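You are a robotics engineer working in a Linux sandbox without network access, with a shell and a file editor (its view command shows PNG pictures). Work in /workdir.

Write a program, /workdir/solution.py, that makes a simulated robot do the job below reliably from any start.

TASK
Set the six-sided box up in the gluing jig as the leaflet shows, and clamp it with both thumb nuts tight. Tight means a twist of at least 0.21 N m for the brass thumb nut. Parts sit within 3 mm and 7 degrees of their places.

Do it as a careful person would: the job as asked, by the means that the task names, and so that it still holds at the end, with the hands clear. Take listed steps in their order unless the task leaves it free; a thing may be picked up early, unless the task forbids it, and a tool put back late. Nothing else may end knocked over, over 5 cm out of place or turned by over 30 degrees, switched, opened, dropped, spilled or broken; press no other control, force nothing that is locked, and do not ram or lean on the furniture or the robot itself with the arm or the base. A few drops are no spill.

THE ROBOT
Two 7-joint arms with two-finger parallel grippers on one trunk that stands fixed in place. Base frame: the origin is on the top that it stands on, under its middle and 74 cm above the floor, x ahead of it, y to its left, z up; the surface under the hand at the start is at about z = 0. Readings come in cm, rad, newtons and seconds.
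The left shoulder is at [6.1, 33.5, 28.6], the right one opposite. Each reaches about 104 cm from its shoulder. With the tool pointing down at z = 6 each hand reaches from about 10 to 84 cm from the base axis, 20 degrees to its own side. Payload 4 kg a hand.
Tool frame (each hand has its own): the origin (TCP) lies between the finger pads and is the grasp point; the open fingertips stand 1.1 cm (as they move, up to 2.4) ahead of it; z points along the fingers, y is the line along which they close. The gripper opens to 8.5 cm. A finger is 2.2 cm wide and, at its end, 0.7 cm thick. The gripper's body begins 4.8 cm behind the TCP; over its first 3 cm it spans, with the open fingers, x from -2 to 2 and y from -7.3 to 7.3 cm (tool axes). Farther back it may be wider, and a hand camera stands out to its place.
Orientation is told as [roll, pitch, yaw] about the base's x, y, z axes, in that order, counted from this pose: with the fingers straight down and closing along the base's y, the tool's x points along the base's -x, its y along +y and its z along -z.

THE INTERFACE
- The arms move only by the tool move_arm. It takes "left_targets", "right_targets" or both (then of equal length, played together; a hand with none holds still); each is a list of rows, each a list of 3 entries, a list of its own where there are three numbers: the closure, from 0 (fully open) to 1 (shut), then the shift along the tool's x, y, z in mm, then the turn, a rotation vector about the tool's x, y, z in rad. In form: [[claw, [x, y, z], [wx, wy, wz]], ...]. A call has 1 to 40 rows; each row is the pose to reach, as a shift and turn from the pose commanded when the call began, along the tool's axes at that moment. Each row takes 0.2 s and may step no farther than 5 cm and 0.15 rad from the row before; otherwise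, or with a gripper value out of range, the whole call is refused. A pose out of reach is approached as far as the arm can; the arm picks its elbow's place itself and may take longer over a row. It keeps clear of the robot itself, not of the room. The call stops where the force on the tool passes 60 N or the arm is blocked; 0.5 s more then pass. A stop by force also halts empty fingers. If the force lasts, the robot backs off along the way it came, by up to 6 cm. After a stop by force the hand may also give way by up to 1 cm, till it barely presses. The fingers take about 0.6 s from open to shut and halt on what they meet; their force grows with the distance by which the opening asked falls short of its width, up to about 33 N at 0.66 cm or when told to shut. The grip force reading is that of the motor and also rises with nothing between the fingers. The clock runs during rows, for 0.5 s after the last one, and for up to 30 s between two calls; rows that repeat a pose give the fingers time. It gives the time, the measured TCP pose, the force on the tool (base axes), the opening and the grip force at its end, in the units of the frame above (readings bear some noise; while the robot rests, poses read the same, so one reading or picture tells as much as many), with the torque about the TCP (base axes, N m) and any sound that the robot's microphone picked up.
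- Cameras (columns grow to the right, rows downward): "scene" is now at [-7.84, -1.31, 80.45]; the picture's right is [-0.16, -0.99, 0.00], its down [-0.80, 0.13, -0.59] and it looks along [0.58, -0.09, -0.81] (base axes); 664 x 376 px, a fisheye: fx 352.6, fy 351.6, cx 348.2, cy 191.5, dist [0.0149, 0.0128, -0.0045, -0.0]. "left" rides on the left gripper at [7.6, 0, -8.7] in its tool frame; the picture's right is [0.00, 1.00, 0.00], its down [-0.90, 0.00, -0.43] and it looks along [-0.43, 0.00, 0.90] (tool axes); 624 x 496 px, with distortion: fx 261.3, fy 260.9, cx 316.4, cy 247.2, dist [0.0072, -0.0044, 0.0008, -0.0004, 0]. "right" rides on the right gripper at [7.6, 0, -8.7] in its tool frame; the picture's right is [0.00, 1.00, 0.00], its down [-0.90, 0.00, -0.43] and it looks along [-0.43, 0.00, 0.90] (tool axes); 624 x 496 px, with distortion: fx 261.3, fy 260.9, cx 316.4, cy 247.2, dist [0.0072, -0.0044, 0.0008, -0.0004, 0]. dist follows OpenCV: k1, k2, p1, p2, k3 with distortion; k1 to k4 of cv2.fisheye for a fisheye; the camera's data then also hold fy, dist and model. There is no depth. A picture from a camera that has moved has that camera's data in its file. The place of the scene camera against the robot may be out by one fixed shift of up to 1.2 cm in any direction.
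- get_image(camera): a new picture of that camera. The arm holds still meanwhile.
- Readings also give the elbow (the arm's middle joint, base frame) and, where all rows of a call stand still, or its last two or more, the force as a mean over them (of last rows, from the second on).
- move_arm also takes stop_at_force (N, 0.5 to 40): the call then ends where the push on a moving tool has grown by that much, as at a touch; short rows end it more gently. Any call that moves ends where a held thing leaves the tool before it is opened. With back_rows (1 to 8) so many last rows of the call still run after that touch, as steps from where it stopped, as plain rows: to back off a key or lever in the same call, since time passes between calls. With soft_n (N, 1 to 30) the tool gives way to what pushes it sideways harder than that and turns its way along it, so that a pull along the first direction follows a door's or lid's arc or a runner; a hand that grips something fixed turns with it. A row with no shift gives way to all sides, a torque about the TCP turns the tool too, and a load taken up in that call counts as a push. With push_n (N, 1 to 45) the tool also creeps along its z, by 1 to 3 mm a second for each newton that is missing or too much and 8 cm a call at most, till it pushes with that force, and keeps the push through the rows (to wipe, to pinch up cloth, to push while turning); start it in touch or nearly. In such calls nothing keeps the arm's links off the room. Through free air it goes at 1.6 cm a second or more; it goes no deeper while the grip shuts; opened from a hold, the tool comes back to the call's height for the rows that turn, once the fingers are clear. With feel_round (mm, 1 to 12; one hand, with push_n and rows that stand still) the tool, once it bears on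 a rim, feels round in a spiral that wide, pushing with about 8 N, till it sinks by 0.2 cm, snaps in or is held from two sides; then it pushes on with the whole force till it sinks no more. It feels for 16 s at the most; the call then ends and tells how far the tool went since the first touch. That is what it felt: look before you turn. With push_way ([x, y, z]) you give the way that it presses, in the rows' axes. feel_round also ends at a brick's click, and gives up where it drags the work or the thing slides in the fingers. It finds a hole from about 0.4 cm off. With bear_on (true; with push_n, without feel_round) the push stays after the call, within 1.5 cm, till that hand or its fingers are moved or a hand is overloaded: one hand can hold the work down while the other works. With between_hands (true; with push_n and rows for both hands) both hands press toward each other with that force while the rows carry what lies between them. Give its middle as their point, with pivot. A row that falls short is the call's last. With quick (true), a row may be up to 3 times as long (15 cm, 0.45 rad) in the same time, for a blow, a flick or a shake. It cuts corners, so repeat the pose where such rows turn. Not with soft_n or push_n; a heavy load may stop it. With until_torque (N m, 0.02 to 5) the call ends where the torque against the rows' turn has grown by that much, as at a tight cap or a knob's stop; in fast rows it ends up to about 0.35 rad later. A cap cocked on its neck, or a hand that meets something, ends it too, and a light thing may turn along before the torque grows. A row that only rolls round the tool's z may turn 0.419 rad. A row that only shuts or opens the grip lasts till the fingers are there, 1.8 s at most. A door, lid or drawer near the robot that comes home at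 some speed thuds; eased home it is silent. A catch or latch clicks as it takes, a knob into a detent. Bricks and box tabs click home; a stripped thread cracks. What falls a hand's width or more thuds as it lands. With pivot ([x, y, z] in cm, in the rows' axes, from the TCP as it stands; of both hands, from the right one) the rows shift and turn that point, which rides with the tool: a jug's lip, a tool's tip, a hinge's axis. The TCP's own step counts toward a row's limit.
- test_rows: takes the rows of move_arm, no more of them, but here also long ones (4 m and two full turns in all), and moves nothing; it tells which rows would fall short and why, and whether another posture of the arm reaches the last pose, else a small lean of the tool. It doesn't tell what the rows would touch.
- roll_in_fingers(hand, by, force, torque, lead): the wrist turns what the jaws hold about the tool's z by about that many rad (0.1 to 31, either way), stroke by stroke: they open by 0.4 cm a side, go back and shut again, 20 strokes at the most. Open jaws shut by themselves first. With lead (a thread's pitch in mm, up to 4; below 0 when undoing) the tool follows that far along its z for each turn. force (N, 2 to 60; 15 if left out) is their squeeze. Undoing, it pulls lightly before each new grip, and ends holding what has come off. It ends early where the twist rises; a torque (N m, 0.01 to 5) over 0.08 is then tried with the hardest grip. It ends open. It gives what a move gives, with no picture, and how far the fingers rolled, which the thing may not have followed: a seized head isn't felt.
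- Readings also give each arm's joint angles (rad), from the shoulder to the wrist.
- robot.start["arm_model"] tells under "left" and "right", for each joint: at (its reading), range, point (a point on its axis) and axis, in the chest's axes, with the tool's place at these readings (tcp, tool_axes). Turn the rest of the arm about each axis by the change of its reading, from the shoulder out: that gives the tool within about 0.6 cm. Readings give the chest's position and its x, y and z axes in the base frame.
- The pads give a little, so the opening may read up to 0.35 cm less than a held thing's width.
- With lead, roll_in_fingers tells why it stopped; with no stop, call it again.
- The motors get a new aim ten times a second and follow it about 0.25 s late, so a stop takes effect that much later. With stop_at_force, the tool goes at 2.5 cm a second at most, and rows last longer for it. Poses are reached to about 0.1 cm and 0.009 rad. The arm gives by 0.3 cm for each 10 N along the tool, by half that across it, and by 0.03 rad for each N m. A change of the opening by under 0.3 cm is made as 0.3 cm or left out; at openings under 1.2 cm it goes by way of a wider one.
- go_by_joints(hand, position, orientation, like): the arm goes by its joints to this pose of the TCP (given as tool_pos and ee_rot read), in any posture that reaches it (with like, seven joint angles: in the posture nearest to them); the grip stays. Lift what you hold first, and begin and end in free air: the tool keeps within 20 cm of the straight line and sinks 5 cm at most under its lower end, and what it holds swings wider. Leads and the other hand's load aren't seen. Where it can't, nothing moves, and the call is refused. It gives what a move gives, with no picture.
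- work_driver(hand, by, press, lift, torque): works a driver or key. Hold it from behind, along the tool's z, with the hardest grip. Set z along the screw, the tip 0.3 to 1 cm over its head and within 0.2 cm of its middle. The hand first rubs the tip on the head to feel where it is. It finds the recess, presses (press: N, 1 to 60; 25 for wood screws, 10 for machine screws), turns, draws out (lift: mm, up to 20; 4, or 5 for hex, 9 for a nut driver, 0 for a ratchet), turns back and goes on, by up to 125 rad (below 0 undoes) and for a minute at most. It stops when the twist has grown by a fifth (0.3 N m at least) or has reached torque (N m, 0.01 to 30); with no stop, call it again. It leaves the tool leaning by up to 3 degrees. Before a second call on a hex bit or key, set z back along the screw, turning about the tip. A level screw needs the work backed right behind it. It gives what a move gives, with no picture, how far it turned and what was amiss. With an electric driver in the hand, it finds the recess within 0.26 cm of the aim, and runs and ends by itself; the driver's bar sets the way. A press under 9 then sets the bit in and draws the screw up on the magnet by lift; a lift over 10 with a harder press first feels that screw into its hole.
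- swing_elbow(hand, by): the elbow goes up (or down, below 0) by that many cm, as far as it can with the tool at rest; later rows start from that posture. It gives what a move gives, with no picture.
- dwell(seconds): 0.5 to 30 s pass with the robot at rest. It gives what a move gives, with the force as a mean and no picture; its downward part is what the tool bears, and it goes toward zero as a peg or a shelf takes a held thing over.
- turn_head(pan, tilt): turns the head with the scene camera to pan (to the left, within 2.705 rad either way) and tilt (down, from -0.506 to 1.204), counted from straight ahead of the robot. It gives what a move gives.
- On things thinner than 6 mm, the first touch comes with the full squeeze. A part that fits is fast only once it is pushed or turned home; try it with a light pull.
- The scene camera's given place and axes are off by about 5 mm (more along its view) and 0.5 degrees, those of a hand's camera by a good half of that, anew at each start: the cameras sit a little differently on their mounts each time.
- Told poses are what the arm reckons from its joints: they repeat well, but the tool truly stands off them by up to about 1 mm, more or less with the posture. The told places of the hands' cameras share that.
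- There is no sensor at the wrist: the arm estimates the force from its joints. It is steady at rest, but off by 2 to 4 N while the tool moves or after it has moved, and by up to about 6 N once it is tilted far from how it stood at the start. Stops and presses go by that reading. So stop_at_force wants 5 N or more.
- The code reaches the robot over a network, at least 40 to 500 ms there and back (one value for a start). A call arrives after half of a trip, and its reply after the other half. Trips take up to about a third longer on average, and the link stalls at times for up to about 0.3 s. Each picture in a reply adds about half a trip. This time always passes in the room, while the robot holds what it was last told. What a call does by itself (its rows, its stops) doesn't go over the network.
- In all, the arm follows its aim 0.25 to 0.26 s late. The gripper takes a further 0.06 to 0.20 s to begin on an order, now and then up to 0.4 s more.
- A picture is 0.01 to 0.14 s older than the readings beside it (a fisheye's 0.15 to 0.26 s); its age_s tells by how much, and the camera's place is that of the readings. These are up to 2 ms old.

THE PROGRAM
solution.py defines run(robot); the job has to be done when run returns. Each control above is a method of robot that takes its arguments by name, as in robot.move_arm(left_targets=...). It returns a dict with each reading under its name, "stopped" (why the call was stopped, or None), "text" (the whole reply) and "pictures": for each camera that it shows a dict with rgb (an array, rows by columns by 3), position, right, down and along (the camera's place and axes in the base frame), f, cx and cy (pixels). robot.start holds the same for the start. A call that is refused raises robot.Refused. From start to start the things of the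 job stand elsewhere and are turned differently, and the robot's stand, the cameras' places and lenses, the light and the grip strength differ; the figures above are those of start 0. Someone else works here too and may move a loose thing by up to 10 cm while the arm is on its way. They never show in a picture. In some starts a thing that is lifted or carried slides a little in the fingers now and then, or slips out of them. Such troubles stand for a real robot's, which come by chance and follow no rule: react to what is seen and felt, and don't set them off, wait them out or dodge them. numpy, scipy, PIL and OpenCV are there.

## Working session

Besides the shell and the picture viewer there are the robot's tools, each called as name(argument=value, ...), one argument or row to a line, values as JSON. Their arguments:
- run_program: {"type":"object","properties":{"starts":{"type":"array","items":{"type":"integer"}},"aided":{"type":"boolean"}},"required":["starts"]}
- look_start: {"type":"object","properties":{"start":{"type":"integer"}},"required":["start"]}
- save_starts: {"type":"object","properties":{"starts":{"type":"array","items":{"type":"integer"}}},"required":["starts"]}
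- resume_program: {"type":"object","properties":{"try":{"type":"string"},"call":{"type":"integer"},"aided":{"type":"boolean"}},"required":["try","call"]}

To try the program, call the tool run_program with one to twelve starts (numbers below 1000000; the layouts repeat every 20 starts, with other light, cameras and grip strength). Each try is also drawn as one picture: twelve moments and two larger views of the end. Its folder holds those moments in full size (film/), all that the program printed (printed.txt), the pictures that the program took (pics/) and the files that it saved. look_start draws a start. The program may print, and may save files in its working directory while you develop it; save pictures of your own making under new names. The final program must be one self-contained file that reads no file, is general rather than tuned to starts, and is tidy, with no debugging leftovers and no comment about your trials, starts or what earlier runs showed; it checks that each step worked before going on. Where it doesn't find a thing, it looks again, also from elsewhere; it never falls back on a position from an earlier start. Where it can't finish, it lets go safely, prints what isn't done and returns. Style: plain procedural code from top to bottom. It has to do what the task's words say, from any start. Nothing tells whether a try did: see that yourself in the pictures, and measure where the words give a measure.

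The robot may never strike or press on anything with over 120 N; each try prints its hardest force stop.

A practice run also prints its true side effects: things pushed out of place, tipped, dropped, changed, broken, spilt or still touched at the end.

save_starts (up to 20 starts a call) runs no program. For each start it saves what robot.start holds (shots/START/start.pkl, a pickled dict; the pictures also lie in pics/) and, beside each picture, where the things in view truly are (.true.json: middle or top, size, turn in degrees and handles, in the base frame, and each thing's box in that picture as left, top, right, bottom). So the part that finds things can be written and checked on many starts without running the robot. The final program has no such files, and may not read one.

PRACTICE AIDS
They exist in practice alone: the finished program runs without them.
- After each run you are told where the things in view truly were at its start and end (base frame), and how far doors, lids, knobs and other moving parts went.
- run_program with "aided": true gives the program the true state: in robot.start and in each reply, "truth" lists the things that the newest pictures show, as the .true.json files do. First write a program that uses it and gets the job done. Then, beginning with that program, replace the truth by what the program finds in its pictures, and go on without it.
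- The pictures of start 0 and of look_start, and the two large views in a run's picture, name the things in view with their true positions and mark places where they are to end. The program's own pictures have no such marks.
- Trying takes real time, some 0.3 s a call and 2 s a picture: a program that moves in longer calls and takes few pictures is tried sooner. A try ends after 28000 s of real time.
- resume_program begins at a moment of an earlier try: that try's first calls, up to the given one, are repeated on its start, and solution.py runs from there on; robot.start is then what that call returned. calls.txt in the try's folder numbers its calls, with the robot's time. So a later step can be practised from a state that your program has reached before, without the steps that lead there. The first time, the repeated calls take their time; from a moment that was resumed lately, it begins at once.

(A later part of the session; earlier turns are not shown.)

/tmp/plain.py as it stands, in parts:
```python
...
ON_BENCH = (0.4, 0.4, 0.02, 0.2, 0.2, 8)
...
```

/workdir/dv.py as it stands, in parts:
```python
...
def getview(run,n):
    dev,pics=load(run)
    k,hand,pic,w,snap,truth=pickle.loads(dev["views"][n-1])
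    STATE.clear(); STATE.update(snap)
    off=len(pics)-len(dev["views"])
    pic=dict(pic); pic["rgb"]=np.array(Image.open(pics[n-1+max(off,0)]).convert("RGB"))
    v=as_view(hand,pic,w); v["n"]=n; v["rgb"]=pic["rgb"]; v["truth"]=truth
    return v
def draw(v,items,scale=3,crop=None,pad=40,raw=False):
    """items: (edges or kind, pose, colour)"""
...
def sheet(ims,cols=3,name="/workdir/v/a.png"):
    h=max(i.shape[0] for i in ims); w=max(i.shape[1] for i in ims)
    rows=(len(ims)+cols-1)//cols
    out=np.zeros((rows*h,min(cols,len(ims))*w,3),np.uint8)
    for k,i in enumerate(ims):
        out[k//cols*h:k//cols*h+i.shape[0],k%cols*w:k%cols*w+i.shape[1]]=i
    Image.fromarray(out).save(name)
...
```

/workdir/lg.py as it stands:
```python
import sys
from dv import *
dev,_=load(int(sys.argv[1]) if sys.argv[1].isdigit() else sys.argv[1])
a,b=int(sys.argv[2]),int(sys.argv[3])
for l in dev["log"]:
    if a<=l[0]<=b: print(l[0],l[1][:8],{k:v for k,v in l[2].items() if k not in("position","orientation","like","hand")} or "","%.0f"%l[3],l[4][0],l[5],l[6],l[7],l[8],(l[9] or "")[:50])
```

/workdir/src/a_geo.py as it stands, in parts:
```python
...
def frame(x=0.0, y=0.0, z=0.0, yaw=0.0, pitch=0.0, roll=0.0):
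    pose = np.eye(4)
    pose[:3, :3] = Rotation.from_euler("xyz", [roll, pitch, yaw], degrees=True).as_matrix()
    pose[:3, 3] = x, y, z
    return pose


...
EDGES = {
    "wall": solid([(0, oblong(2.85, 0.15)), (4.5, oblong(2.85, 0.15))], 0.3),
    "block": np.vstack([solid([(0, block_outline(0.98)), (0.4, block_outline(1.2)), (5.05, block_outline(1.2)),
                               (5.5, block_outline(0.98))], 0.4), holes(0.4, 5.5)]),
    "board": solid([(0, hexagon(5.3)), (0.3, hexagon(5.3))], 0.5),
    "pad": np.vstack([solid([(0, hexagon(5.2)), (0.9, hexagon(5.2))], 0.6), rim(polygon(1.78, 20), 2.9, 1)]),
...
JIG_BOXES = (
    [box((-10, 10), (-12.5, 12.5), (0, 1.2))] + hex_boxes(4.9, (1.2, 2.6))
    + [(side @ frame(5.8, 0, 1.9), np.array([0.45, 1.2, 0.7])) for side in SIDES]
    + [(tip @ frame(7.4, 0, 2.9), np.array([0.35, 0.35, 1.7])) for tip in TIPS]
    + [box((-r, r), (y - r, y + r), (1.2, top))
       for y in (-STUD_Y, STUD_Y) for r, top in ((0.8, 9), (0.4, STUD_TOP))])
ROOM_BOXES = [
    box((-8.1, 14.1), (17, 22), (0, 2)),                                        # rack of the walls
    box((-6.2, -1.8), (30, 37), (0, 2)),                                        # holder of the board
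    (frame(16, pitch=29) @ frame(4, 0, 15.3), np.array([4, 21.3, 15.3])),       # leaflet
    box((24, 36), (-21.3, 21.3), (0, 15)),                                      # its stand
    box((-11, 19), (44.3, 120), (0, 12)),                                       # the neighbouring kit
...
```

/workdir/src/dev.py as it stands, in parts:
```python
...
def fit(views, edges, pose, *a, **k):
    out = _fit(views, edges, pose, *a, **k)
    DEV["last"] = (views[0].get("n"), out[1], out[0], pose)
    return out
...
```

run_program(
  starts=[1,2,4,8],
  aided=true,
)

```text
start 1: the program ran to its end; ended at 141 s after 54 calls; force stops 0; side effects: hex wall is still touched; picture: runs/013_start1/film.png
truly, at the start (base frame, cm): small wall board middle [26.0, 13.5, 2.9], turned -90.0 degrees; small wall board middle [29.6, 13.5, 2.9], turned -90.0 degrees; small wall board middle [33.2, 13.5, 2.9], turned -90.0 degrees; small wall board middle [36.8, 13.5, 2.9], turned -90.0 degrees; small wall board middle [40.4, 13.5, 2.9], turned -90.0 degrees; small wall board middle [44.0, 13.5, 2.9], turned -90.0 degrees; red corner block middle [35.8, -36.5, 2.8], turned 158.0 degrees; red corner block middle [26.3, -24.1, 2.8], turned 76.0 degrees; red corner block middle [34.9, -51.5, 2.8], turned -111.0 degrees; red corner block middle [38.6, -24.4, 2.8], turned 29.0 degrees; red corner block middle [32.0, -29.7, 2.8], turned -24.0 degrees; red corner block middle [24.5, -37.5, 2.8], turned -3.0 degrees; six-sided bottom board middle [28.0, 27.5, 5.9], turned 180.0 degrees; pressing pad middle [42.4, 29.0, 1.5], turned 177.0 degrees; green clamp bar middle [48.5, -45.2, 0.7], turned 85.0 degrees; brass thumb nut middle [36.6, -42.2, 0.9], turned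 -96.0 degrees
truly, at the end (base frame, cm): small wall board middle [25.7, 13.5, 9.8], turned -96.0 degrees; small wall board middle [29.6, 13.5, 2.9], turned -90.0 degrees; small wall board middle [33.2, 13.5, 2.9], turned -90.0 degrees; small wall board middle [36.8, 13.5, 2.9], turned -90.0 degrees; small wall board middle [40.4, 13.5, 2.9], turned -90.0 degrees; small wall board middle [44.0, 13.5, 2.9], turned -90.0 degrees; red corner block middle [35.8, -36.5, 2.8], turned 158.0 degrees; red corner block middle [26.3, -24.1, 2.8], turned 76.0 degrees; red corner block middle [34.9, -51.5, 2.8], turned -111.0 degrees; red corner block middle [38.6, -24.4, 2.8], turned 29.0 degrees; red corner block middle [32.0, -29.7, 2.8], turned -24.0 degrees; red corner block middle [24.5, -37.5, 2.8], turned -3.0 degrees; six-sided bottom board middle [28.0, 27.5, 5.9], turned 180.0 degrees; pressing pad middle [42.4, 29.0, 1.5], turned 177.0 degrees; green clamp bar middle [48.5, -45.2, 0.7], turned 85.0 degrees; brass thumb nut middle [36.6, -42.2, 0.9], turned -96.0 degrees
 (31.99 -36.02 33.04 | 180.0 -0.1 -0.2) [0.5, 0.3, -0.2] 8.53  
[4 22s] go_by_joints left (33.71 5.11 33.03 | 180.0 -9.9 -0.1) [3.2, 2.4, -0.9] 8.53  
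[5 22s] find_jig pic 1 support 0.92 at (31.72 -6.37 -0.01 | -0.1 0.1 -0.1)
[9 32s] go_by_joints left (0.14 -3.65 18.53 | 179.8 19.8 -90.2) [0.4, 0.0, 0.3] 8.53  
[12 39s] go_by_joints left (2.83 0.36 15.90 | 179.8 0.0 -169.9) [1.2, 0.5, 0.0] 8.53  
[16 53s] go_by_joints left (0.36 -2.84 15.89 | 179.9 0.0 100.0) [-0.8, -1.7, 0.1] 8.53  
[19 57s] calibrate left True pic 2 support 0.92 at (0.24 0.34 0.02 | -0.0 0.0 0.1) jig (31.96 -6.03 0.02 | -0.0 0.0 0.0) mount (-0.31 -0.11 -0.11 | 0.1 -0.1 -0.1)
[22 70s] go_by_joints right (-10.75 -0.17 27.93 | 179.9 -10.0 0.0) [0.3, -0.3, -0.9] 8.53  
[25 76s] go_by_joints right (-2.86 -0.21 15.80 | 179.7 0.0 0.1) [-1.2, 0.0, 0.6] 8.53  
[28 83s] go_by_joints right (0.16 3.57 18.48 | 180.0 20.1 90.1) [0.0, -2.0, 0.6] 8.53  
[31 89s] go_by_joints right (2.92 -0.38 15.78 | -179.9 -0.1 170.0) [0.4, -0.2, -0.5] 8.53  
[35 104s] go_by_joints right (0.36 2.86 15.79 | -180.0 -0.2 -100.0) [-0.1, 0.0, 1.5] 8.53  
[38 108s] calibrate right True pic 8 support 0.92 at (0.22 0.37 -0.01 | -0.0 0.1 0.1) jig (31.94 -5.99 -0.01 | -0.0 0.1 -0.0) mount (-0.15 0.08 0.29 | 0.0 -0.0 0.1)
[38 108s] MARK do_step wall
[42 118s] spot pic 13 wall 0.97(-2.38 19.50 0.59 | 0.1 -0.0 89.8) 0.96(4.83 19.49 0.60 | 0.1 -0.0 89.8) 0.96(12.02 19.50 0.60 | -0.0 0.0 90.0) 0.80(8.46 19.40 0.60 | -0.2 0.1 90.6) 0.68(-5.82 19.48 0.60 | -0.0 -0.0 85.3)
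[42 118s] spot pic 13 board 0.95(-4.13 33.51 5.90 | 90.0 0.0 90.1)
[42 118s] spot pic 13 pad 0.73(10.39 34.97 -0.03 | -0.2 0.2 27.1)
[44 122s] spot pic 14 wall 0.91(1.19 19.41 0.60 | 0.0 -0.0 89.2) 0.87(8.44 19.47 0.60 | -0.0 -0.0 89.5) 0.86(4.81 19.41 0.60 | -0.0 -0.0 89.1) 0.61(12.10 19.60 0.60 | -0.1 0.0 88.2)
[44 122s] spot pic 14 board 0.88(-4.14 33.62 5.90 | 89.9 0.1 91.3)
[44 122s] spot pic 14 pad 0.88(10.39 35.03 -0.02 | -0.1 -0.1 27.6)
[44 122s] MARK set_part wall 0
[44 122s] plan wall cost 0.1 part (-5.82 19.48 0.60 | -0.0 -0.0 85.3) grip (0.00 0.00 5.34 | 0.0 0.0 0.0)
[46 130s] go_by_joints left (-5.85 19.53 12.91 | -180.0 -0.1 -94.8) [2.2, -0.2, -0.5] 8.53  
[47 130s] look_again wall pic 15 support 0.44 at (-6.11 19.03 0.60 | -0.1 -0.0 87.2) moved 0.54 1.9
[53 141s] pick wall False width 0.28
[54 141s] TRUE held small wall board off in part axes [-0.17  0.   -0.11] tilt 2 yaw -96.0 believed (25.73 13.66 7.65 | -0.1 0.1 83.9)
Not done: wall
[54 141s] cpu 6

start 2: the program ran to its end; ended at 583 s after 272 calls; force stops 0; side effects: hex clamp is still touched; picture: runs/013_start2/film.png
truly, at the start (base frame, cm): small wall board middle [31.0, 18.5, 2.9], turned -90.0 degrees; small wall board middle [34.6, 18.5, 2.9], turned -90.0 degrees; small wall board middle [38.2, 18.5, 2.9], turned -90.0 degrees; small wall board middle [41.8, 18.5, 2.9], turned -90.0 degrees; small wall board middle [45.4, 18.5, 2.9], turned -90.0 degrees; small wall board middle [49.0, 18.5, 2.9], turned -90.0 degrees; red corner block middle [27.0, -38.8, 2.8], turned -85.0 degrees; red corner block middle [33.7, -41.8, 2.8], turned -124.0 degrees; red corner block middle [23.6, -11.8, 2.8], turned -93.0 degrees; red corner block middle [29.7,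 -32.5, 2.8], turned 176.0 degrees; red corner block middle [38.6, -48.3, 2.8], turned -73.0 degrees; red corner block middle [20.1, -22.2, 2.8], turned -145.0 degrees; six-sided bottom board middle [33.0, 32.5, 5.9], turned 180.0 degrees; pressing pad middle [46.4, 31.8, 1.5], turned -116.0 degrees; green clamp bar middle [55.0, -32.4, 0.7], turned -25.0 degrees; brass thumb nut middle [38.3, -34.4, 0.9], turned 101.0 degrees
truly, at the end (base frame, cm): small wall board middle [41.5, 1.5, 3.5], turned -60.0 degrees; small wall board middle [37.0, 4.1, 3.5], turned 180.0 degrees; small wall board middle [32.6, 1.6, 3.5], turned -120.0 degrees; small wall board middle [32.5, -3.6, 3.5], turned -60.0 degrees; small wall board middle [37.0, -6.2, 3.5], turned 0.0 degrees; small wall board middle [41.5, -3.6, 3.5], turned -120.0 degrees; red corner block middle [27.0, -38.8, 2.8], turned -85.0 degrees; red corner block middle [33.5, -7.0, 5.7], turned -120.0 degrees; red corner block middle [30.1, -1.0, 4.0], turned 180.0 degrees; red corner block middle [40.5, 5.0, 4.0], turned 60.0 degrees; red corner block middle [43.9, -1.0, 4.0], turned 0.0 degrees; red corner block middle [33.5, 5.0, 4.0], turned 120.0 degrees; six-sided bottom board middle [33.0, 32.5, 5.9], turned 180.0 degrees; pressing pad middle [46.4, 31.8, 1.5], turned -116.0 degrees; green clamp bar middle [55.0, -32.4, 0.7], turned -25.0 degrees; brass thumb nut middle [38.3, -34.4, 0.9], turned 101.0 degrees
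)
[225 489s] move_arm right (-3.18 5.55 7.24 | 180.0 20.5 -59.8) [3.2, -3.2, -0.5] 2.61 stopped in row 28 (right hand): the force on the tool changed by as mu 
[225 489s] lower_into True off (-0.05 -0.01 0.13 | 0.0 -0.1 0.1) force [3.2, -3.2, -0.5]
[229 493s] check_seat block True pic 43 support 0.79 at (-3.67 6.36 1.35 | -0.0 -0.2 120.3) off (-0.06 -0.00 0.15 | -0.0 -0.2 0.3)
[229 493s] MARK set_part block 3
[229 493s] plan block cost 1.1 part (-13.40 -11.24 -0.00 | -0.1 -0.1 -91.4) grip (-0.45 0.00 6.00 | 0.0 0.0 0.0)
[231 502s] go_by_joints right (-13.41 -10.75 12.95 | -179.8 -0.0 88.6) [0.3, -0.2, -0.8] 8.53  
[232 502s] look_again block pic 44 support 0.78 at (-13.42 -11.26 0.01 | -0.1 0.0 -92.9) moved 0.03 1.5
[238 512s] pick block True width 2.61
[240 518s] go_by_joints right (-7.37 0.01 14.21 | -180.0 0.0 0.1) [2.3, 0.6, -1.7] 2.61  
[241 518s] TRUE held red corner block off in part axes [ 0.11 -0.07 -0.15] tilt 0 yaw 180.0 believed (29.18 -1.07 8.30 | 0.0 -0.1 179.9)
[241 518s] measure_grip True pic 45 support 0.71 change in part frame (-0.06 -0.02 0.06 | 0.0 0.2 0.0)
[241 518s] jig_in pic 45 support 0.90 at (0.03 -0.01 0.00 | 0.0 0.0 0.0)
[244 529s] lower_into True off (-0.09 -0.05 0.08 | -0.0 0.2 0.0) force [3.6, -2.5, 1.5]
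[248 534s] check_seat block True pic 46 support 0.75 at (-7.42 -0.03 1.23 | 0.6 0.0 179.5) off (0.02 0.03 0.03 | 0.6 0.0 -0.5)
[248 534s] MARK set_part block 4
[248 534s] plan block cost 3.4 part (-3.57 -41.15 -0.00 | -0.0 -0.0 -125.7) grip (-0.96 0.00 5.91 | 0.0 -20.0 0.0)
[250 540s] look_again block pic 47 support 0.90 at (-3.51 -41.14 0.00 | 0.1 0.1 -124.1) moved 0.06 1.6
[256 550s] pick block True width 2.61
[258 555s] TRUE held red corner block off in part axes [ 0.01 -0.05 -0.12] tilt 0 yaw -120.0 believed (32.98 -7.87 8.27 | 0.1 0.0 -120.2)
[258 555s] measure_grip True pic 48 support 0.69 change in part frame (-0.17 -0.02 0.08 | 0.0 0.5 -0.0)
[258 555s] jig_in pic 48 support 0.91 at (0.03 0.08 0.00 | 0.0 0.0 0.0)
[261 564s] move_arm right (-3.19 -5.59 8.83 | -180.0 19.9 60.0) [2.3, 4.6, -0.2] 2.61 stopped in row 18 (right hand): the force on the tool changed by as mu 
[271 583s] feel_for_seat False off (-0.10 -0.01 1.81 | -0.0 0.0 -0.0) force [1.0, 0.8, -1.6]
[271 583s] lower_into False off (-0.10 -0.01 1.81 | -0.0 0.0 -0.0) force [1.0, 0.8, -1.6]
[272 583s] TRUE held red corner block off in part axes [ 0.15 -0.02 -0.14] tilt 0 yaw -120.0 believed (33.33 -7.34 3.09 | -0.1 -0.0 -120.2)
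Not done: block
[272 583s] cpu 37

start 4: the program ran to its end; ended at 137 s after 55 calls; force stops 0; side effects: hex wall is still touched; picture: runs/013_start4/film.png
truly, at the start (base frame, cm): small wall board middle [26.0, 28.5, 2.9], turned -90.0 degrees; small wall board middle [29.6, 28.5, 2.9], turned -90.0 degrees; small wall board middle [33.2, 28.5, 2.9], turned -90.0 degrees; small wall board middle [36.8, 28.5, 2.9], turned -90.0 degrees; small wall board middle [40.4, 28.5, 2.9], turned -90.0 degrees; small wall board middle [44.0, 28.5, 2.9], turned -90.0 degrees; red corner block middle [19.6, -27.8, 2.8], turned -176.0 degrees; red corner block middle [29.6, -19.5, 2.8], turned 156.0 degrees; red corner block middle [19.2, -9.0, 2.8], turned 103.0 degrees; red corner block middle [27.7, -8.2, 2.8], turned 129.0 degrees; red corner block middle [34.4, -13.3, 2.8], turned -9.0 degrees; red corner block middle [45.5, -26.6, 2.8], turned -85.0 degrees; six-sided bottom board middle [28.0, 42.5, 5.9], turned 180.0 degrees; pressing pad middle [49.3, 42.8, 1.5], turned 5.0 degrees; green clamp bar middle [51.4, -19.7, 0.7], turned -2.0 degrees; brass thumb nut middle [50.1, -36.8, 0.9], turned -147.0 degrees
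truly, at the end (base frame, cm): small wall board middle [26.0, 28.5, 2.9], turned -90.0 degrees; small wall board middle [29.6, 28.5, 2.9], turned -90.0 degrees; small wall board middle [36.9, 11.8, 4.9], turned -60.0 degrees; small wall board middle [36.8, 28.5, 2.9], turned -90.0 degrees; small wall board middle [40.4, 28.5, 2.9], turned -90.0 degrees; small wall board middle [44.0, 28.5, 2.9], turned -90.0 degrees; red corner block middle [19.6, -27.8, 2.8], turned -176.0 degrees; red corner block middle [29.6, -19.5, 2.8], turned 156.0 degrees; red corner block middle [19.2, -9.0, 2.8], turned 103.0 degrees; red corner block middle [27.7, -8.2, 2.8], turned 129.0 degrees; red corner block middle [34.4, -13.3, 2.8], turned -9.0 degrees; red corner block middle [45.5, -26.6, 2.8], turned -85.0 degrees; six-sided bottom board middle [28.0, 42.5, 5.9], turned 180.0 degrees; pressing pad middle [49.3, 42.8, 1.5], turned 5.0 degrees; green clamp bar middle [51.4, -19.7, 0.7], turned -2.0 degrees; brass thumb nut middle [50.1, -36.8, 0.9], turned -147.0 degrees
20.1 -90.2) [-1.0, 1.4, -1.1] 8.53  
[12 38s] go_by_joints left (2.83 0.36 15.86 | 179.8 -0.3 -169.8) [-3.1, 2.0, 0.8] 8.53  
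[16 52s] go_by_joints left (0.38 -2.85 15.82 | 180.0 -0.2 100.0) [-2.6, 3.4, -2.1] 8.53  
[19 56s] calibrate left True pic 2 support 0.91 at (0.25 0.04 0.03 | 0.1 -0.0 0.4) jig (31.99 9.03 0.03 | 0.1 -0.0 0.0) mount (-0.15 -0.17 -0.45 | -0.0 0.1 -0.3)
[22 69s] go_by_joints right (-9.90 -2.00 27.93 | 179.8 -10.0 45.1) [0.9, -0.1, -0.7] 8.53  
[29 83s] go_by_joints right (2.89 -0.36 15.85 | -179.9 0.1 170.0) [1.3, -0.3, -0.3] 8.53  
[33 96s] go_by_joints right (0.34 2.88 15.82 | -179.8 -0.2 -100.1) [0.6, -0.8, -0.6] 8.53  
[36 100s] calibrate right True pic 8 support 0.87 at (0.32 -0.02 -0.02 | 0.0 0.0 0.5) jig (32.06 8.97 -0.02 | 0.0 0.0 0.1) mount (-0.04 0.14 -0.58 | -0.1 0.2 -0.2)
[36 100s] MARK do_step wall
[40 110s] spot pic 13 wall 1.00(-6.03 19.47 0.59 | 0.1 -0.0 89.7) 0.99(-2.41 19.47 0.59 | 0.0 -0.0 89.7) 0.95(4.79 19.47 0.60 | 0.1 0.0 89.9) 0.93(11.99 19.49 0.59 | -0.1 0.0 90.1) 0.93(8.41 19.41 0.60 | -0.2 0.0 90.0)
[40 110s] spot pic 13 board 0.94(-4.15 33.49 5.90 | 90.0 0.0 90.0)
[40 110s] spot pic 13 pad 0.76(17.28 33.72 -0.01 | -0.2 0.1 34.8)
[42 114s] spot pic 14 wall 0.92(12.02 19.48 0.60 | -0.1 0.0 89.9) 0.91(1.25 19.44 0.60 | 0.0 0.0 88.2) 0.85(8.42 19.44 0.60 | -0.0 0.0 89.7) 0.64(5.11 19.74 0.60 | -0.0 0.0 87.5)
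[42 114s] spot pic 14 board 0.97(-4.12 33.58 5.89 | 90.0 0.1 91.1)
[42 114s] spot pic 14 pad 0.84(17.28 33.79 -0.03 | -0.1 0.1 34.7)
[42 114s] MARK set_part wall 0
[42 114s] plan wall cost 0.1 part (1.25 19.44 0.60 | 0.0 0.0 88.2) grip (0.00 0.00 5.34 | 0.0 0.0 0.0)
[44 119s] look_again wall pic 15 support 0.89 at (1.22 19.49 0.59 | -0.2 0.0 90.2) moved 0.06 2.0
[50 130s] pick wall True width 0.28
[52 132s] TRUE held small wall board off in part axes [ 0.01  0.01 -0.07] tilt 0 yaw -60.0 believed (36.81 11.79 8.22 | 0.2 0.2 119.9)
[52 132s] measure_grip True pic 16 support 0.96 change in part frame (0.04 -0.01 -0.00 | -0.0 0.1 -0.0)
[52 132s] jig_in pic 16 support 0.91 at (-0.01 -0.02 0.00 | 0.0 0.0 0.0)
[54 136s] move_arm left (4.81 2.78 8.57 | -179.8 -0.2 -60.1) [-2.0, 3.1, 7.1] 0.28 stopped in row 5 (left hand): the force on the tool changed by as much 
[54 136s] lower_into False off (-0.01 -0.46 1.99 | -0.2 0.2 -0.1) force [-2.0, 3.1, 7.1]
[55 136s] TRUE held small wall board off in part axes [-0.04 -0.06 -0.57] tilt 0 yaw -60.0 believed (36.84 11.80 3.22 | -0.3 0.2 119.9)
Not done: wall
[55 136s] cpu 6

start 8: the program ran to its end; ended at 613 s after 251 calls; force stops 0; side effects: hex clamp is still touched; picture: runs/013_start8/film.png
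truly, at the start (base frame, cm): small wall board middle [31.0, 23.5, 2.9], turned -90.0 degrees; small wall board middle [34.6, 23.5, 2.9], turned -90.0 degrees; small wall board middle [38.2, 23.5, 2.9], turned -90.0 degrees; small wall board middle [41.8, 23.5, 2.9], turned -90.0 degrees; small wall board middle [45.4, 23.5, 2.9], turned -90.0 degrees; small wall board middle [49.0, 23.5, 2.9], turned -90.0 degrees; red corner block middle [30.7, -27.2, 2.8], turned -179.0 degrees; red corner block middle [41.9, -39.4, 2.8], turned 75.0 degrees; red corner block middle [25.2, -28.4, 2.8], turned 72.0 degrees; red corner block middle [40.6, -12.4, 2.8], turned -101.0 degrees; red corner block middle [36.3, -21.0, 2.8], turned -17.0 degrees; red corner block middle [39.1, -33.6, 2.8], turned 83.0 degrees; six-sided bottom board middle [33.0, 37.5, 5.9], turned 180.0 degrees; pressing pad middle [48.2, 39.2, 1.5], turned -127.0 degrees; green clamp bar middle [54.3, -32.6, 0.7], turned 129.0 degrees; brass thumb nut middle [27.7, -11.8, 0.9], turned -31.0 degrees
truly, at the end (base frame, cm): small wall board middle [41.5, 6.6, 3.5], turned -60.0 degrees; small wall board middle [37.0, 9.2, 3.5], turned -180.0 degrees; small wall board middle [32.5, 1.4, 3.5], turned -60.0 degrees; small wall board middle [37.0, -1.1, 3.5], turned 0.0 degrees; small wall board middle [41.4, 1.4, 3.5], turned -120.0 degrees; small wall board middle [32.5, 6.6, 3.5], turned -120.0 degrees; red corner block middle [33.5, -2.0, 6.0], turned -121.0 degrees; red corner block middle [40.5, 9.9, 4.0], turned 59.0 degrees; red corner block middle [25.2, -28.4, 2.8], turned 72.0 degrees; red corner block middle [33.5, 10.0, 4.0], turned 120.0 degrees; red corner block middle [43.9, 4.0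, 4.0], turned -1.0 degrees; red corner block middle [30.1, 4.0, 4.0], turned 179.0 degrees; six-sided bottom board middle [33.0, 37.5, 5.9], turned 180.0 degrees; pressing pad middle [48.2, 39.2, 1.5], turned -127.0 degrees; green clamp bar middle [54.3, -32.6, 0.7], turned 129.0 degrees; brass thumb nut middle [27.7, -11.8, 0.9], turned -31.0 degrees
 -0.1, 4.7]
[207 512s] check_seat block True pic 42 support 0.90 at (-3.81 6.36 1.33 | -0.2 -0.4 119.9) off (0.01 0.12 0.13 | -0.2 -0.4 -0.1)
[207 512s] MARK set_part block 3
[207 512s] plan block cost 1.0 part (2.54 -36.95 -0.00 | -0.0 0.1 83.7) grip (-0.45 0.00 6.00 | 0.0 0.0 0.0)
[209 520s] go_by_joints right (2.49 -37.43 12.99 | 179.8 -0.2 -96.2) [0.6, 1.3, -1.2] 8.53  
[210 520s] look_again block pic 43 support 0.86 at (2.60 -37.05 0.00 | 0.0 0.1 83.3) moved 0.12 0.3
[216 532s] pick block True width 2.60
[218 540s] go_by_joints right (-7.42 0.01 14.22 | 179.8 -0.2 -0.1) [-1.0, 2.4, -2.6] 2.6  
[219 540s] TRUE held red corner block off in part axes [ 0.04 -0.08 -0.16] tilt 0 yaw 180.0 believed (29.12 4.01 8.31 | 0.2 0.1 179.2)
[219 540s] measure_grip True pic 44 support 0.71 change in part frame (-0.05 -0.03 0.10 | 0.0 -0.2 -0.0)
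[219 540s] jig_in pic 44 support 0.94 at (-0.01 -0.03 0.00 | 0.0 0.0 0.0)
[222 552s] move_arm right (-6.97 -0.09 7.22 | 179.8 -0.2 -0.1) [2.9, 2.3, 1.1] 2.6 stopped in row 28 (right hand): the force on the tool changed by as mu 
[222 552s] lower_into True off (-0.08 0.04 0.13 | 0.2 -0.0 -0.2) force [2.9, 2.3, 1.1]
[226 558s] check_seat block True pic 45 support 0.76 at (-7.37 -0.05 1.28 | -0.3 0.4 179.7) off (-0.03 0.05 0.08 | -0.3 0.4 -0.3)
[226 558s] MARK set_part block 4
[226 558s] plan block cost 3.4 part (-6.47 -31.06 -0.00 | -0.0 0.0 178.8) grip (-0.96 0.00 5.91 | 0.0 -20.0 0.0)
[228 564s] go_by_joints right (-5.48 -31.10 12.95 | -180.0 20.0 -0.9) [0.2, 1.8, 0.4] 8.53  
[229 564s] look_again block pic 46 support 0.90 at (-6.47 -31.30 0.02 | 0.2 0.2 -179.2) moved 0.24 2.0
[235 576s] pick block True width 2.60
[237 581s] TRUE held red corner block off in part axes [ 0.11 -0.07 -0.07] tilt 1 yaw -121.0 believed (32.94 -2.79 8.22 | 0.0 -0.1 -120.7)
[237 581s] measure_grip True pic 47 support 0.89 change in part frame (-0.10 -0.03 0.01 | -0.0 0.4 -0.0)
[237 581s] jig_in pic 47 support 0.94 at (0.13 0.00 0.00 | 0.0 0.0 -0.0)
[240 590s] move_arm right (-3.09 -5.65 9.17 | -179.9 20.0 60.0) [-0.3, 3.0, 1.1] 2.6 stopped in row 16 (right hand): the force on the tool changed by as mu 
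[250 612s] feel_for_seat False off (-0.08 -0.01 2.14 | -0.0 0.2 0.0) force [0.5, 2.6, -1.1]
[250 612s] lower_into False off (-0.08 -0.01 2.14 | -0.0 0.2 0.0) force [0.5, 2.6, -1.1]
[251 612s] TRUE held red corner block off in part axes [ 0.11 -0.03 -0.17] tilt 1 yaw -121.0 believed (33.32 -2.36 3.41 | -0.1 0.1 -120.6)
Not done: block
[251 612s] cpu 33
```

```bash
cd /workdir; ls -la --time-style=full-iso runs/013*/ | grep -E "printed|:$|solution"; for s in 1 2 4 8; do echo == $s; grep -E "look_again|lower_into|feel_for|TRUE|pick .* False|check_seat" runs/013_start$s/printed.txt | cut -c1-170; done
```

```text
runs/013_start1/:
-rw-r--r--  1 agent agent    2612 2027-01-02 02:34:33.019108040 +0000 printed.txt
-rw-r--r--  1 agent agent   64104 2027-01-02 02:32:41.390109320 +0000 solution.py
runs/013_start2/:
-rw-r--r--  1 agent agent   13735 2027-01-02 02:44:39.563133623 +0000 printed.txt
-rw-r--r--  1 agent agent   64104 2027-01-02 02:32:41.541374198 +0000 solution.py
runs/013_start4/:
-rw-r--r--  1 agent agent    2893 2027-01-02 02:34:32.623108023 +0000 printed.txt
-rw-r--r--  1 agent agent   64104 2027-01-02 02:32:40.746564919 +0000 solution.py
runs/013_start8/:
-rw-r--r--  1 agent agent   12933 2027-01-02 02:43:49.811131524 +0000 printed.txt
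-rw-r--r--  1 agent agent   64104 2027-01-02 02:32:41.804803656 +0000 solution.py
== 1
[47 130s] look_again wall pic 15 support 0.44 at (-6.11 19.03 0.60 | -0.1 -0.0 87.2) moved 0.54 1.9
[53 141s] pick wall False width 0.28
[54 141s] TRUE held small wall board off in part axes [-0.17  0.   -0.11] tilt 2 yaw -96.0 believed (25.73 13.66 7.65 | -0.1 0.1 83.9)
== 2
[46 122s] look_again wall pic 15 support 0.57 at (-6.34 20.04 0.59 | -0.0 0.0 89.0) moved 0.65 0.9
[54 136s] TRUE held small wall board off in part axes [-0.02 -0.08  0.11] tilt 0 yaw -60.0 believed (41.83 1.77 8.04 | -0.2 0.1 119.8)
[67 163s] feel_for_seat True off (0.01 -0.05 1.14 | 0.1 0.0 -0.2) force [0.7, 1.0, -0.2]
[68 166s] lower_into True off (0.00 -0.07 -0.04 | 0.2 0.0 -0.2) force [-0.7, 1.7, 3.0]
[72 171s] check_seat wall True pic 17 support 0.91 at (4.49 2.59 1.15 | -0.1 0.2 119.8) off (0.00 -0.03 -0.05 | -0.1 0.2 -0.2)
[75 181s] look_again wall pic 18 support 0.98 at (-2.38 19.60 0.59 | -0.1 0.0 89.8) moved 0.15 0.2
[83 196s] TRUE held small wall board off in part axes [-0.05 -0.04  0.18] tilt 0 yaw 180.0 believed (36.95 4.64 8.07 | 0.0 -0.0 -0.2)
[86 205s] lower_into True off (0.04 -0.03 0.00 | -0.1 -0.1 -0.2) force [1.0, 1.9, 2.9]
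[90 210s] check_seat wall True pic 20 support 0.85 at (-0.00 5.15 1.16 | 0.0 0.5 -0.4) off (-0.00 0.00 -0.04 | 0.0 0.5 -0.4)
[92 215s] look_again wall pic 21 support 0.65 at (1.02 19.89 0.60 | -0.1 0.0 84.6) moved 0.52 4.4
[101 230s] TRUE held small wall board off in part axes [ 0.03 -0.03  0.04] tilt 0 yaw -120.0 believed (32.17 1.79 8.11 | -0.1 0.0 60.0)
[111 249s] feel_for_seat True off (0.16 -0.00 1.14 | -0.0 0.1 0.1) force [0.0, -1.1, -1.8]
[112 252s] lower_into True off (0.14 -0.03 0.01 | -0.0 0.1 0.1) force [-0.4, -1.6, 0.7]
[116 256s] check_seat wall True pic 23 support 0.95 at (-4.52 2.53 1.21 | 0.1 1.3 59.7) off (-0.07 0.03 0.01 | 0.1 1.3 -0.3)
[119 261s] look_again wall pic 24 support 0.71 at (4.82 19.87 0.60 | -0.2 -0.0 90.2) moved 0.47 0.8
[127 275s] TRUE held small wall board off in part axes [-0.08  0.02  0.17] tilt 0 yaw -60.0 believed (32.08 -3.72 8.08 | -0.1 -0.0 119.9)
[130 284s] lower_into True off (0.00 -0.00 -0.05 | -0.2 0.2 -0.1) force [0.9, -0.4, 2.3]
[134 288s] check_seat wall True pic 26 support 0.73 at (-4.41 -2.68 1.24 | 0.7 1.0 121.1) off (-0.12 0.01 0.04 | 0.7 1.0 1.1)
[136 295s] look_again wall pic 27 support 0.73 at (8.41 18.96 0.60 | -0.1 -0.0 89.6) moved 0.47 0.2
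[144 311s] TRUE held small wall board off in part axes [-0.13 -0.05  0.13] tilt 0 yaw 0.0 believed (36.97 -6.65 8.12 | 0.1 -0.1 -179.9)
[147 320s] lower_into True off (0.03 0.01 0.02 | 0.0 -0.0 0.1) force [-0.5, -1.0, 2.6]
[151 324s] check_seat wall True pic 29 support 0.78 at (-0.01 -5.16 1.20 | -0.2 0.4 -180.0) off (0.01 0.01 0.00 | -0.2 0.4 0.0)
[154 332s] look_again wall pic 30 support 0.87 at (11.97 19.45 0.60 | 0.2 0.1 90.3) moved 0.02 0.6
[162 345s] TRUE held small wall board off in part axes [0.09 0.02 0.17] tilt 0 yaw -120.0 believed (41.77 -3.79 8.08 | 0.2 0.1 59.9)
[165 354s] lower_into True off (-0.00 0.02 -0.01 | 0.2 -0.1 0.1) force [-0.3, 0.4, 2.8]
[169 358s] check_seat wall True pic 32 support 0.97 at (4.42 -2.65 1.09 | -0.0 0.2 60.0) off (-0.09 -0.00 -0.11 | -0.0 0.2 -0.0)
[178 384s] look_again block pic 35 support 0.94 at (1.89 -47.72 0.00 | 0.0 0.1 -72.6) moved 0.07 0.4
[187 401s] TRUE held red corner block off in part axes [ 0.05  0.14 -0.7 ] tilt 2 yaw 0.0 believed (44.87 -1.14 8.25 | 0.0 0.1 -0.4)
[190 412s] lower_into True off (0.04 0.03 -0.02 | 0.0 -0.1 -0.1) force [2.6, -0.5, 3.6]
[194 416s] check_seat block True pic 37 support 0.95 at (7.44 0.06 1.38 | -0.2 0.3 -0.3) off (0.04 0.06 0.18 | -0.2 0.3 -0.3)
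[196 422s] look_again block pic 38 support 0.90 at (-7.66 -31.46 0.01 | 0.2 0.1 176.1) moved 0.11 2.1
[204 438s] TRUE held red corner block off in part axes [ 0.14  0.15 -0.06] tilt 0 yaw 60.0 believed (40.92 5.56 8.21 | 0.0 -0.1 60.0)
[207 449s] lower_into True off (-0.16 -0.02 0.09 | -0.1 0.4 -0.2) force [1.3, -3.1, 2.6]
[211 453s] check_seat block True pic 40 support 0.80 at (3.67 6.36 1.29 | 0.1 -0.2 60.3) off (-0.06 -0.00 0.09 | 0.1 -0.2 0.3)
[214 463s] look_again block pic 41 support 0.95 at (-17.19 -21.47 0.01 | -0.0 0.2 -144.8) moved 0.14 0.1
[222 478s] TRUE held red corner block off in part axes [ 0.11  0.03 -0.1 ] tilt 0 yaw 120.0 believed (33.12 5.68 8.25 | -0.1 0.0 119.8)
[225 489s] lower_into True off (-0.05 -0.01 0.13 | 0.0 -0.1 0.1) force [3.2, -3.2, -0.5]
[229 493s] check_seat block True pic 43 support 0.79 at (-3.67 6.36 1.35 | -0.0 -0.2 120.3) off (-0.06 -0.00 0.15 | -0.0 -0.2 0.3)
[232 502s] look_again block pic 44 support 0.78 at (-13.42 -11.26 0.01 | -0.1 0.0 -92.9) moved 0.03 1.5
[241 518s] TRUE held red corner block off in part axes [ 0.11 -0.07 -0.15] tilt 0 yaw 180.0 believed (29.18 -1.07 8.30 | 0.0 -0.1 179.9)
[244 529s] lower_into True off (-0.09 -0.05 0.08 | -0.0 0.2 0.0) force [3.6, -2.5, 1.5]
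[248 534s] check_seat block True pic 46 support 0.75 at (-7.42 -0.03 1.23 | 0.6 0.0 179.5) off (0.02 0.03 0.03 | 0.6 0.0 -0.5)
[250 540s] look_again block pic 47 support 0.90 at (-3.51 -41.14 0.00 | 0.1 0.1 -124.1) moved 0.06 1.6
[258 555s] TRUE held red corner block off in part axes [ 0.01 -0.05 -0.12] tilt 0 yaw -120.0 believed (32.98 -7.87 8.27 | 0.1 0.0 -120.2)
[271 583s] feel_for_seat False off (-0.10 -0.01 1.81 | -0.0 0.0 -0.0) force [1.0, 0.8, -1.6]
[271 583s] lower_into False off (-0.10 -0.01 1.81 | -0.0 0.0 -0.0) force [1.0, 0.8, -1.6]
[272 583s] TRUE held red corner block off in part axes [ 0.15 -0.02 -0.14] tilt 0 yaw -120.0 believed (33.33 -7.34 3.09 | -0.1 -0.0 -120.2)
== 4
[44 119s] look_again wall pic 15 support 0.89 at (1.22 19.49 0.59 | -0.2 0.0 90.2) moved 0.06 2.0
[52 132s] TRUE held small wall board off in part axes [ 0.01  0.01 -0.07] tilt 0 yaw -60.0 believed (36.81 11.79 8.22 | 0.2 0.2 119.9)
[54 136s] lower_into False off (-0.01 -0.46 1.99 | -0.2 0.2 -0.1) force [-2.0, 3.1, 7.1]
[55 136s] TRUE held small wall board off in part axes [-0.04 -0.06 -0.57] tilt 0 yaw -60.0 believed (36.84 11.80 3.22 | -0.3 0.2 119.9)
== 8
[44 130s] look_again wall pic 14 support 0.81 at (-5.93 19.54 0.59 | 0.1 0.0 90.0) moved 0.07 0.2
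[52 147s] TRUE held small wall board off in part axes [ 0.08  0.06 -0.  ] tilt 0 yaw -60.0 believed (41.90 6.76 8.25 | 0.0 0.2 120.0)
[55 156s] lower_into True off (-0.03 -0.05 -0.02 | -0.1 0.1 -0.4) force [2.1, -0.3, 4.5]
[59 162s] check_seat wall True pic 16 support 0.91 at (4.48 2.44 1.24 | -0.0 1.3 120.2) off (-0.13 0.05 0.04 | -0.0 1.3 0.2)
[61 171s] look_again wall pic 17 support 0.85 at (-2.28 19.94 0.59 | -0.1 -0.0 90.3) moved 0.46 0.4
[69 189s] TRUE held small wall board off in part axes [-0.    0.03 -0.04] tilt 0 yaw -180.0 believed (36.90 9.57 8.19 | 0.0 0.1 0.3)
[72 199s] lower_into True off (-0.03 0.05 -0.05 | -0.1 0.1 -0.0) force [1.3, -2.3, 2.2]
[76 204s] check_seat wall True pic 19 support 0.85 at (-0.03 5.17 1.15 | -0.2 0.3 0.1) off (-0.03 0.02 -0.05 | -0.2 0.3 0.1)
[79 211s] look_again wall pic 20 support 0.69 at (12.09 19.48 0.59 | 0.0 -0.0 90.0) moved 0.01 0.1
[87 228s] TRUE held small wall board off in part axes [-0.03 -0.01  0.01] tilt 0 yaw -120.0 believed (32.10 6.74 8.24 | 0.0 0.0 60.4)
[90 237s] lower_into True off (0.01 -0.07 -0.01 | -0.1 0.0 -0.2) force [0.1, 0.9, 4.2]
[94 243s] check_seat wall True pic 22 support 0.97 at (-4.54 2.53 1.19 | 0.3 0.8 59.8) off (-0.08 0.05 -0.01 | 0.3 0.8 -0.2)
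[96 247s] look_again wall pic 23 support 0.63 at (1.26 19.03 0.60 | 0.0 0.0 90.1) moved 0.45 0.3
[104 264s] TRUE held small wall board off in part axes [-0.01  0.03  0.03] tilt 0 yaw -60.0 believed (32.12 1.23 8.22 | 0.0 0.1 120.3)
[107 274s] lower_into True off (-0.04 -0.03 -0.06 | -0.0 0.1 -0.0) force [-0.1, 1.1, 2.0]
[111 278s] check_seat wall True pic 25 support 0.77 at (-4.44 -2.59 1.14 | -0.5 0.4 120.1) off (-0.02 -0.01 -0.06 | -0.5 0.4 0.1)
[113 286s] look_again wall pic 26 support 0.91 at (4.92 19.51 0.59 | -0.1 -0.1 89.8) moved 0.05 0.2
[121 304s] TRUE held small wall board off in part axes [ 0.02  0.01 -0.02] tilt 0 yaw 0.0 believed (37.02 -1.59 8.27 | 0.0 0.1 -180.0)
[124 314s] lower_into True off (-0.02 0.03 -0.03 | 0.0 0.1 -0.3) force [1.5, -1.9, 2.7]
[128 320s] check_seat wall True pic 28 support 0.73 at (0.02 -5.10 1.17 | 0.4 0.6 -179.7) off (-0.02 -0.05 -0.03 | 0.4 0.6 0.3)
[131 328s] look_again wall pic 29 support 0.93 at (8.50 19.48 0.60 | -0.1 0.0 90.1) moved 0.08 0.5
[139 344s] TRUE held small wall board off in part axes [0.03 0.03 0.02] tilt 0 yaw -119.0 believed (41.80 1.15 8.23 | 0.2 0.1 60.5)
[142 353s] lower_into True off (0.01 -0.01 -0.02 | 0.1 0.0 -0.1) force [-0.6, 0.6, 3.6]
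[146 358s] check_seat wall True pic 31 support 0.97 at (4.41 -2.67 1.16 | -0.2 0.2 60.3) off (-0.11 -0.00 -0.04 | -0.2 0.2 0.3)
[156 388s] look_again block pic 34 support 0.99 at (0.02 -25.04 0.01 | 0.0 -0.0 -17.1) moved 0.10 0.1
[164 404s] TRUE held red corner block off in part axes [ 0.06  0.01 -0.12] tilt 0 yaw -1.0 believed (44.75 3.89 8.27 | 0.1 0.2 -0.6)
[167 416s] lower_into True off (0.07 -0.01 0.09 | 0.2 -0.1 -0.0) force [2.5, 0.6, 3.8]
[171 422s] check_seat block True pic 36 support 0.96 at (7.42 0.09 1.39 | -0.0 0.4 -0.7) off (0.02 0.09 0.19 | -0.0 0.4 -0.7)
[174 431s] look_again block pic 37 support 0.95 at (5.36 -42.76 0.00 | 0.2 -0.0 75.9) moved 0.03 2.2
[182 450s] TRUE held red corner block off in part axes [ 0.14 -0.03  0.01] tilt 1 yaw 59.0 believed (40.97 10.65 8.24 | 0.0 -0.1 59.3)
[185 461s] lower_into True off (0.07 -0.01 0.11 | -0.2 -0.1 0.0) force [-1.6, 0.0, 2.6]
[189 467s] check_seat block True pic 39 support 0.97 at (3.50 6.49 1.28 | 0.6 0.2 59.0) off (-0.03 0.22 0.08 | 0.6 0.2 -1.0)
[191 473s] look_again block pic 40 support 0.90 at (3.70 -16.82 0.01 | 0.2 0.1 -102.0) moved 0.16 1.6
[200 495s] TRUE held red corner block off in part axes [ 0.   -0.08 -0.11] tilt 0 yaw 120.0 believed (33.06 10.82 8.26 | 0.1 -0.3 119.3)
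[203 506s] lower_into True off (-0.03 -0.02 0.09 | 0.1 -0.2 0.0) force [-0.3, -0.1, 4.7]
[207 512s] check_seat block True pic 42 support 0.90 at (-3.81 6.36 1.33 | -0.2 -0.4 119.9) off (0.01 0.12 0.13 | -0.2 -0.4 -0.1)
[210 520s] look_again block pic 43 support 0.86 at (2.60 -37.05 0.00 | 0.0 0.1 83.3) moved 0.12 0.3
[219 540s] TRUE held red corner block off in part axes [ 0.04 -0.08 -0.16] tilt 0 yaw 180.0 believed (29.12 4.01 8.31 | 0.2 0.1 179.2)
[222 552s] lower_into True off (-0.08 0.04 0.13 | 0.2 -0.0 -0.2) force [2.9, 2.3, 1.1]
[226 558s] check_seat block True pic 45 support 0.76 at (-7.37 -0.05 1.28 | -0.3 0.4 179.7) off (-0.03 0.05 0.08 | -0.3 0.4 -0.3)
[229 564s] look_again block pic 46 support 0.90 at (-6.47 -31.30 0.02 | 0.2 0.2 -179.2) moved 0.24 2.0
[237 581s] TRUE held red corner block off in part axes [ 0.11 -0.07 -0.07] tilt 1 yaw -121.0 believed (32.94 -2.79 8.22 | 0.0 -0.1 -120.7)
[250 612s] feel_for_seat False off (-0.08 -0.01 2.14 | -0.0 0.2 0.0) force [0.5, 2.6, -1.1]
[250 612s] lower_into False off (-0.08 -0.01 2.14 | -0.0 0.2 0.0) force [0.5, 2.6, -1.1]
[251 612s] TRUE held red corner block off in part axes [ 0.11 -0.03 -0.17] tilt 1 yaw -121.0 believed (33.32 -2.36 3.41 | -0.1 0.1 -120.6)
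```

```bash
cd /workdir; cat > x.py <<'E'
from dv import *
ims=[]
for run,n,p in (("runs/013_start2",15,(-6,19.5)),("runs/013_start2",21,(1.2,19.5)),("runs/013_start2",24,(4.8,19.5)),("runs/013_start1",15,(-6,19.5)),("runs/013_start8",17,(-2.4,19.5)),("runs/013_start8",23,(1.2,19.5))):
    v=getview(run,n)
    T=frame(*p,0.6,yaw=90)
    ims.append(draw(v,[("wall",T,G)],scale=3,pad=35))
    print(fit([v],EDGES["wall"],T,ON_BENCH,[],"card")[1], fit([v],EDGES["wall"],T,ON_BENCH,JIG_BOXES+ROOM_BOXES,"card")[1])
sheet(ims,3)
E
python3 x.py; python3 lg.py runs/013_start2 257 272 | cut -c1-200;  python3 lg.py runs/013_start1 47 54 | cut -c1-200
```

```text
0.8918918918918919 0.8888888888888888
0.7567567567567568 0.7407407407407407
0.7297297297297297 0.8148148148148148
0.7702702702702703 0.7962962962962963
0.8648648648648649 0.9444444444444444
0.8243243243243243 0.7735849056603774
257 move_arm  555 r (-3.53 -5.96 14.11 | 179.8 19.9 60.0) [2.9, -0.2, 1.5] 2.61 [0.7, 0.61, -0.19, 1.66, 0.18, 1.24, 0.08] 
259 move_arm {'stop_at_force': 10} 558 r (-3.49 -6.00 11.93 | -180.0 20.4 60.1) [0.9, 0.1, 0.0] 2.61 [0.7, 0.65, -0.19, 1.67, 0.19, 1.19, 0.08] 
260 move_arm {'stop_at_force': 10} 560 r (-3.25 -5.65 10.75 | -180.0 20.4 60.1) [2.5, -0.2, -1.4] 2.61 [0.7, 0.68, -0.18, 1.66, 0.19, 1.17, 0.07] 
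261 move_arm {'stop_at_force': 7} 564 r (-3.19 -5.59 8.83 | -180.0 19.9 60.0) [2.3, 4.6, -0.2] 2.61 [0.7, 0.71, -0.18, 1.69, 0.2, 1.11, 0.06] stopped in row 18 (right hand): the force on the t
262 move_arm  565 r (-3.17 -5.56 8.70 | -179.8 20.3 60.1) [3.4, 4.4, 0.6] 2.61 [0.7, 0.72, -0.18, 1.68, 0.2, 1.12, 0.07] 
263 move_arm  566 r (-3.19 -5.57 8.69 | -179.8 20.2 60.1) [4.5, 4.8, -0.3] 2.61 [0.7, 0.71, -0.18, 1.68, 0.2, 1.12, 0.07] 
264 move_arm  568 r (-3.18 -5.53 8.69 | -179.8 20.5 60.1) [3.4, 3.0, 0.0] 2.61 [0.7, 0.72, -0.18, 1.67, 0.2, 1.12, 0.07] 
265 move_arm  570 r (-3.17 -5.60 8.72 | -180.0 20.0 60.0) [5.5, 5.1, -1.6] 2.61 [0.7, 0.71, -0.18, 1.68, 0.2, 1.11, 0.06] 
266 move_arm  572 r (-3.15 -5.47 8.68 | -180.0 20.7 60.1) [3.4, 0.2, -0.3] 2.61 [0.71, 0.72, -0.18, 1.67, 0.2, 1.13, 0.06] 
267 move_arm  574 r (-3.18 -5.62 8.69 | 179.9 19.9 60.0) [4.5, 5.9, -2.1] 2.61 [0.7, 0.71, -0.18, 1.69, 0.2, 1.1, 0.06] 
268 move_arm  577 r (-3.12 -5.44 8.70 | -179.8 20.8 60.1) [0.2, -1.3, -0.6] 2.61 [0.7, 0.72, -0.18, 1.66, 0.2, 1.13, 0.06] 
269 move_arm  579 r (-3.16 -5.63 8.66 | -180.0 19.7 60.1) [3.2, 4.6, -3.0] 2.61 [0.7, 0.71, -0.18, 1.69, 0.2, 1.1, 0.06] 
270 move_arm  582 r (-3.13 -5.42 8.64 | -179.9 21.0 60.0) [-1.0, -3.3, -0.4] 2.61 [0.71, 0.73, -0.18, 1.66, 0.2, 1.14, 0.06] 
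271 move_arm  583 r (-3.20 -5.54 8.85 | -180.0 20.4 60.0) [1.0, 0.8, -1.6] 2.61 [0.7, 0.71, -0.18, 1.68, 0.2, 1.13, 0.06] 
48 move_arm  132 l (-5.83 19.51 12.97 | -179.8 -0.1 -94.8) [2.4, -0.8, 0.0] 1.68 [0.74, 0.23, -0.03, 2.29, 0.01, 0.62, 0.88] 
49 move_arm  134 l (-6.29 19.72 10.98 | -180.0 -0.1 -96.2) [0.7, 0.0, -0.1] 1.68 [0.74, 0.28, -0.04, 2.33, 0.02, 0.53, 0.88] 
50 move_arm {'stop_at_force': 10} 136 l (-6.22 19.72 5.93 | -180.0 -0.1 -96.2) [0.8, 0.1, -0.1] 1.68 [0.74, 0.44, -0.03, 2.39, 0.04, 0.32, 0.87] 
51 move_arm  138 l (-5.97 19.72 5.92 | -179.7 -0.1 -94.5) [6.3, -0.4, 0.2] 0.43 [0.75, 0.44, -0.02, 2.39, 0.03, 0.32, 0.85] 
52 move_arm  140 l (-6.21 19.70 7.94 | -180.0 -0.1 -96.2) [1.6, -0.1, -0.2] 0.28 [0.74, 0.37, -0.04, 2.37, 0.04, 0.4, 0.87] 
53 move_arm  141 l (-6.25 19.73 12.95 | -179.8 -0.1 -96.1) [2.5, -0.3, -1.9] 0.28 [0.72, 0.23, -0.06, 2.3, 0.02, 0.61, 0.88] 
```

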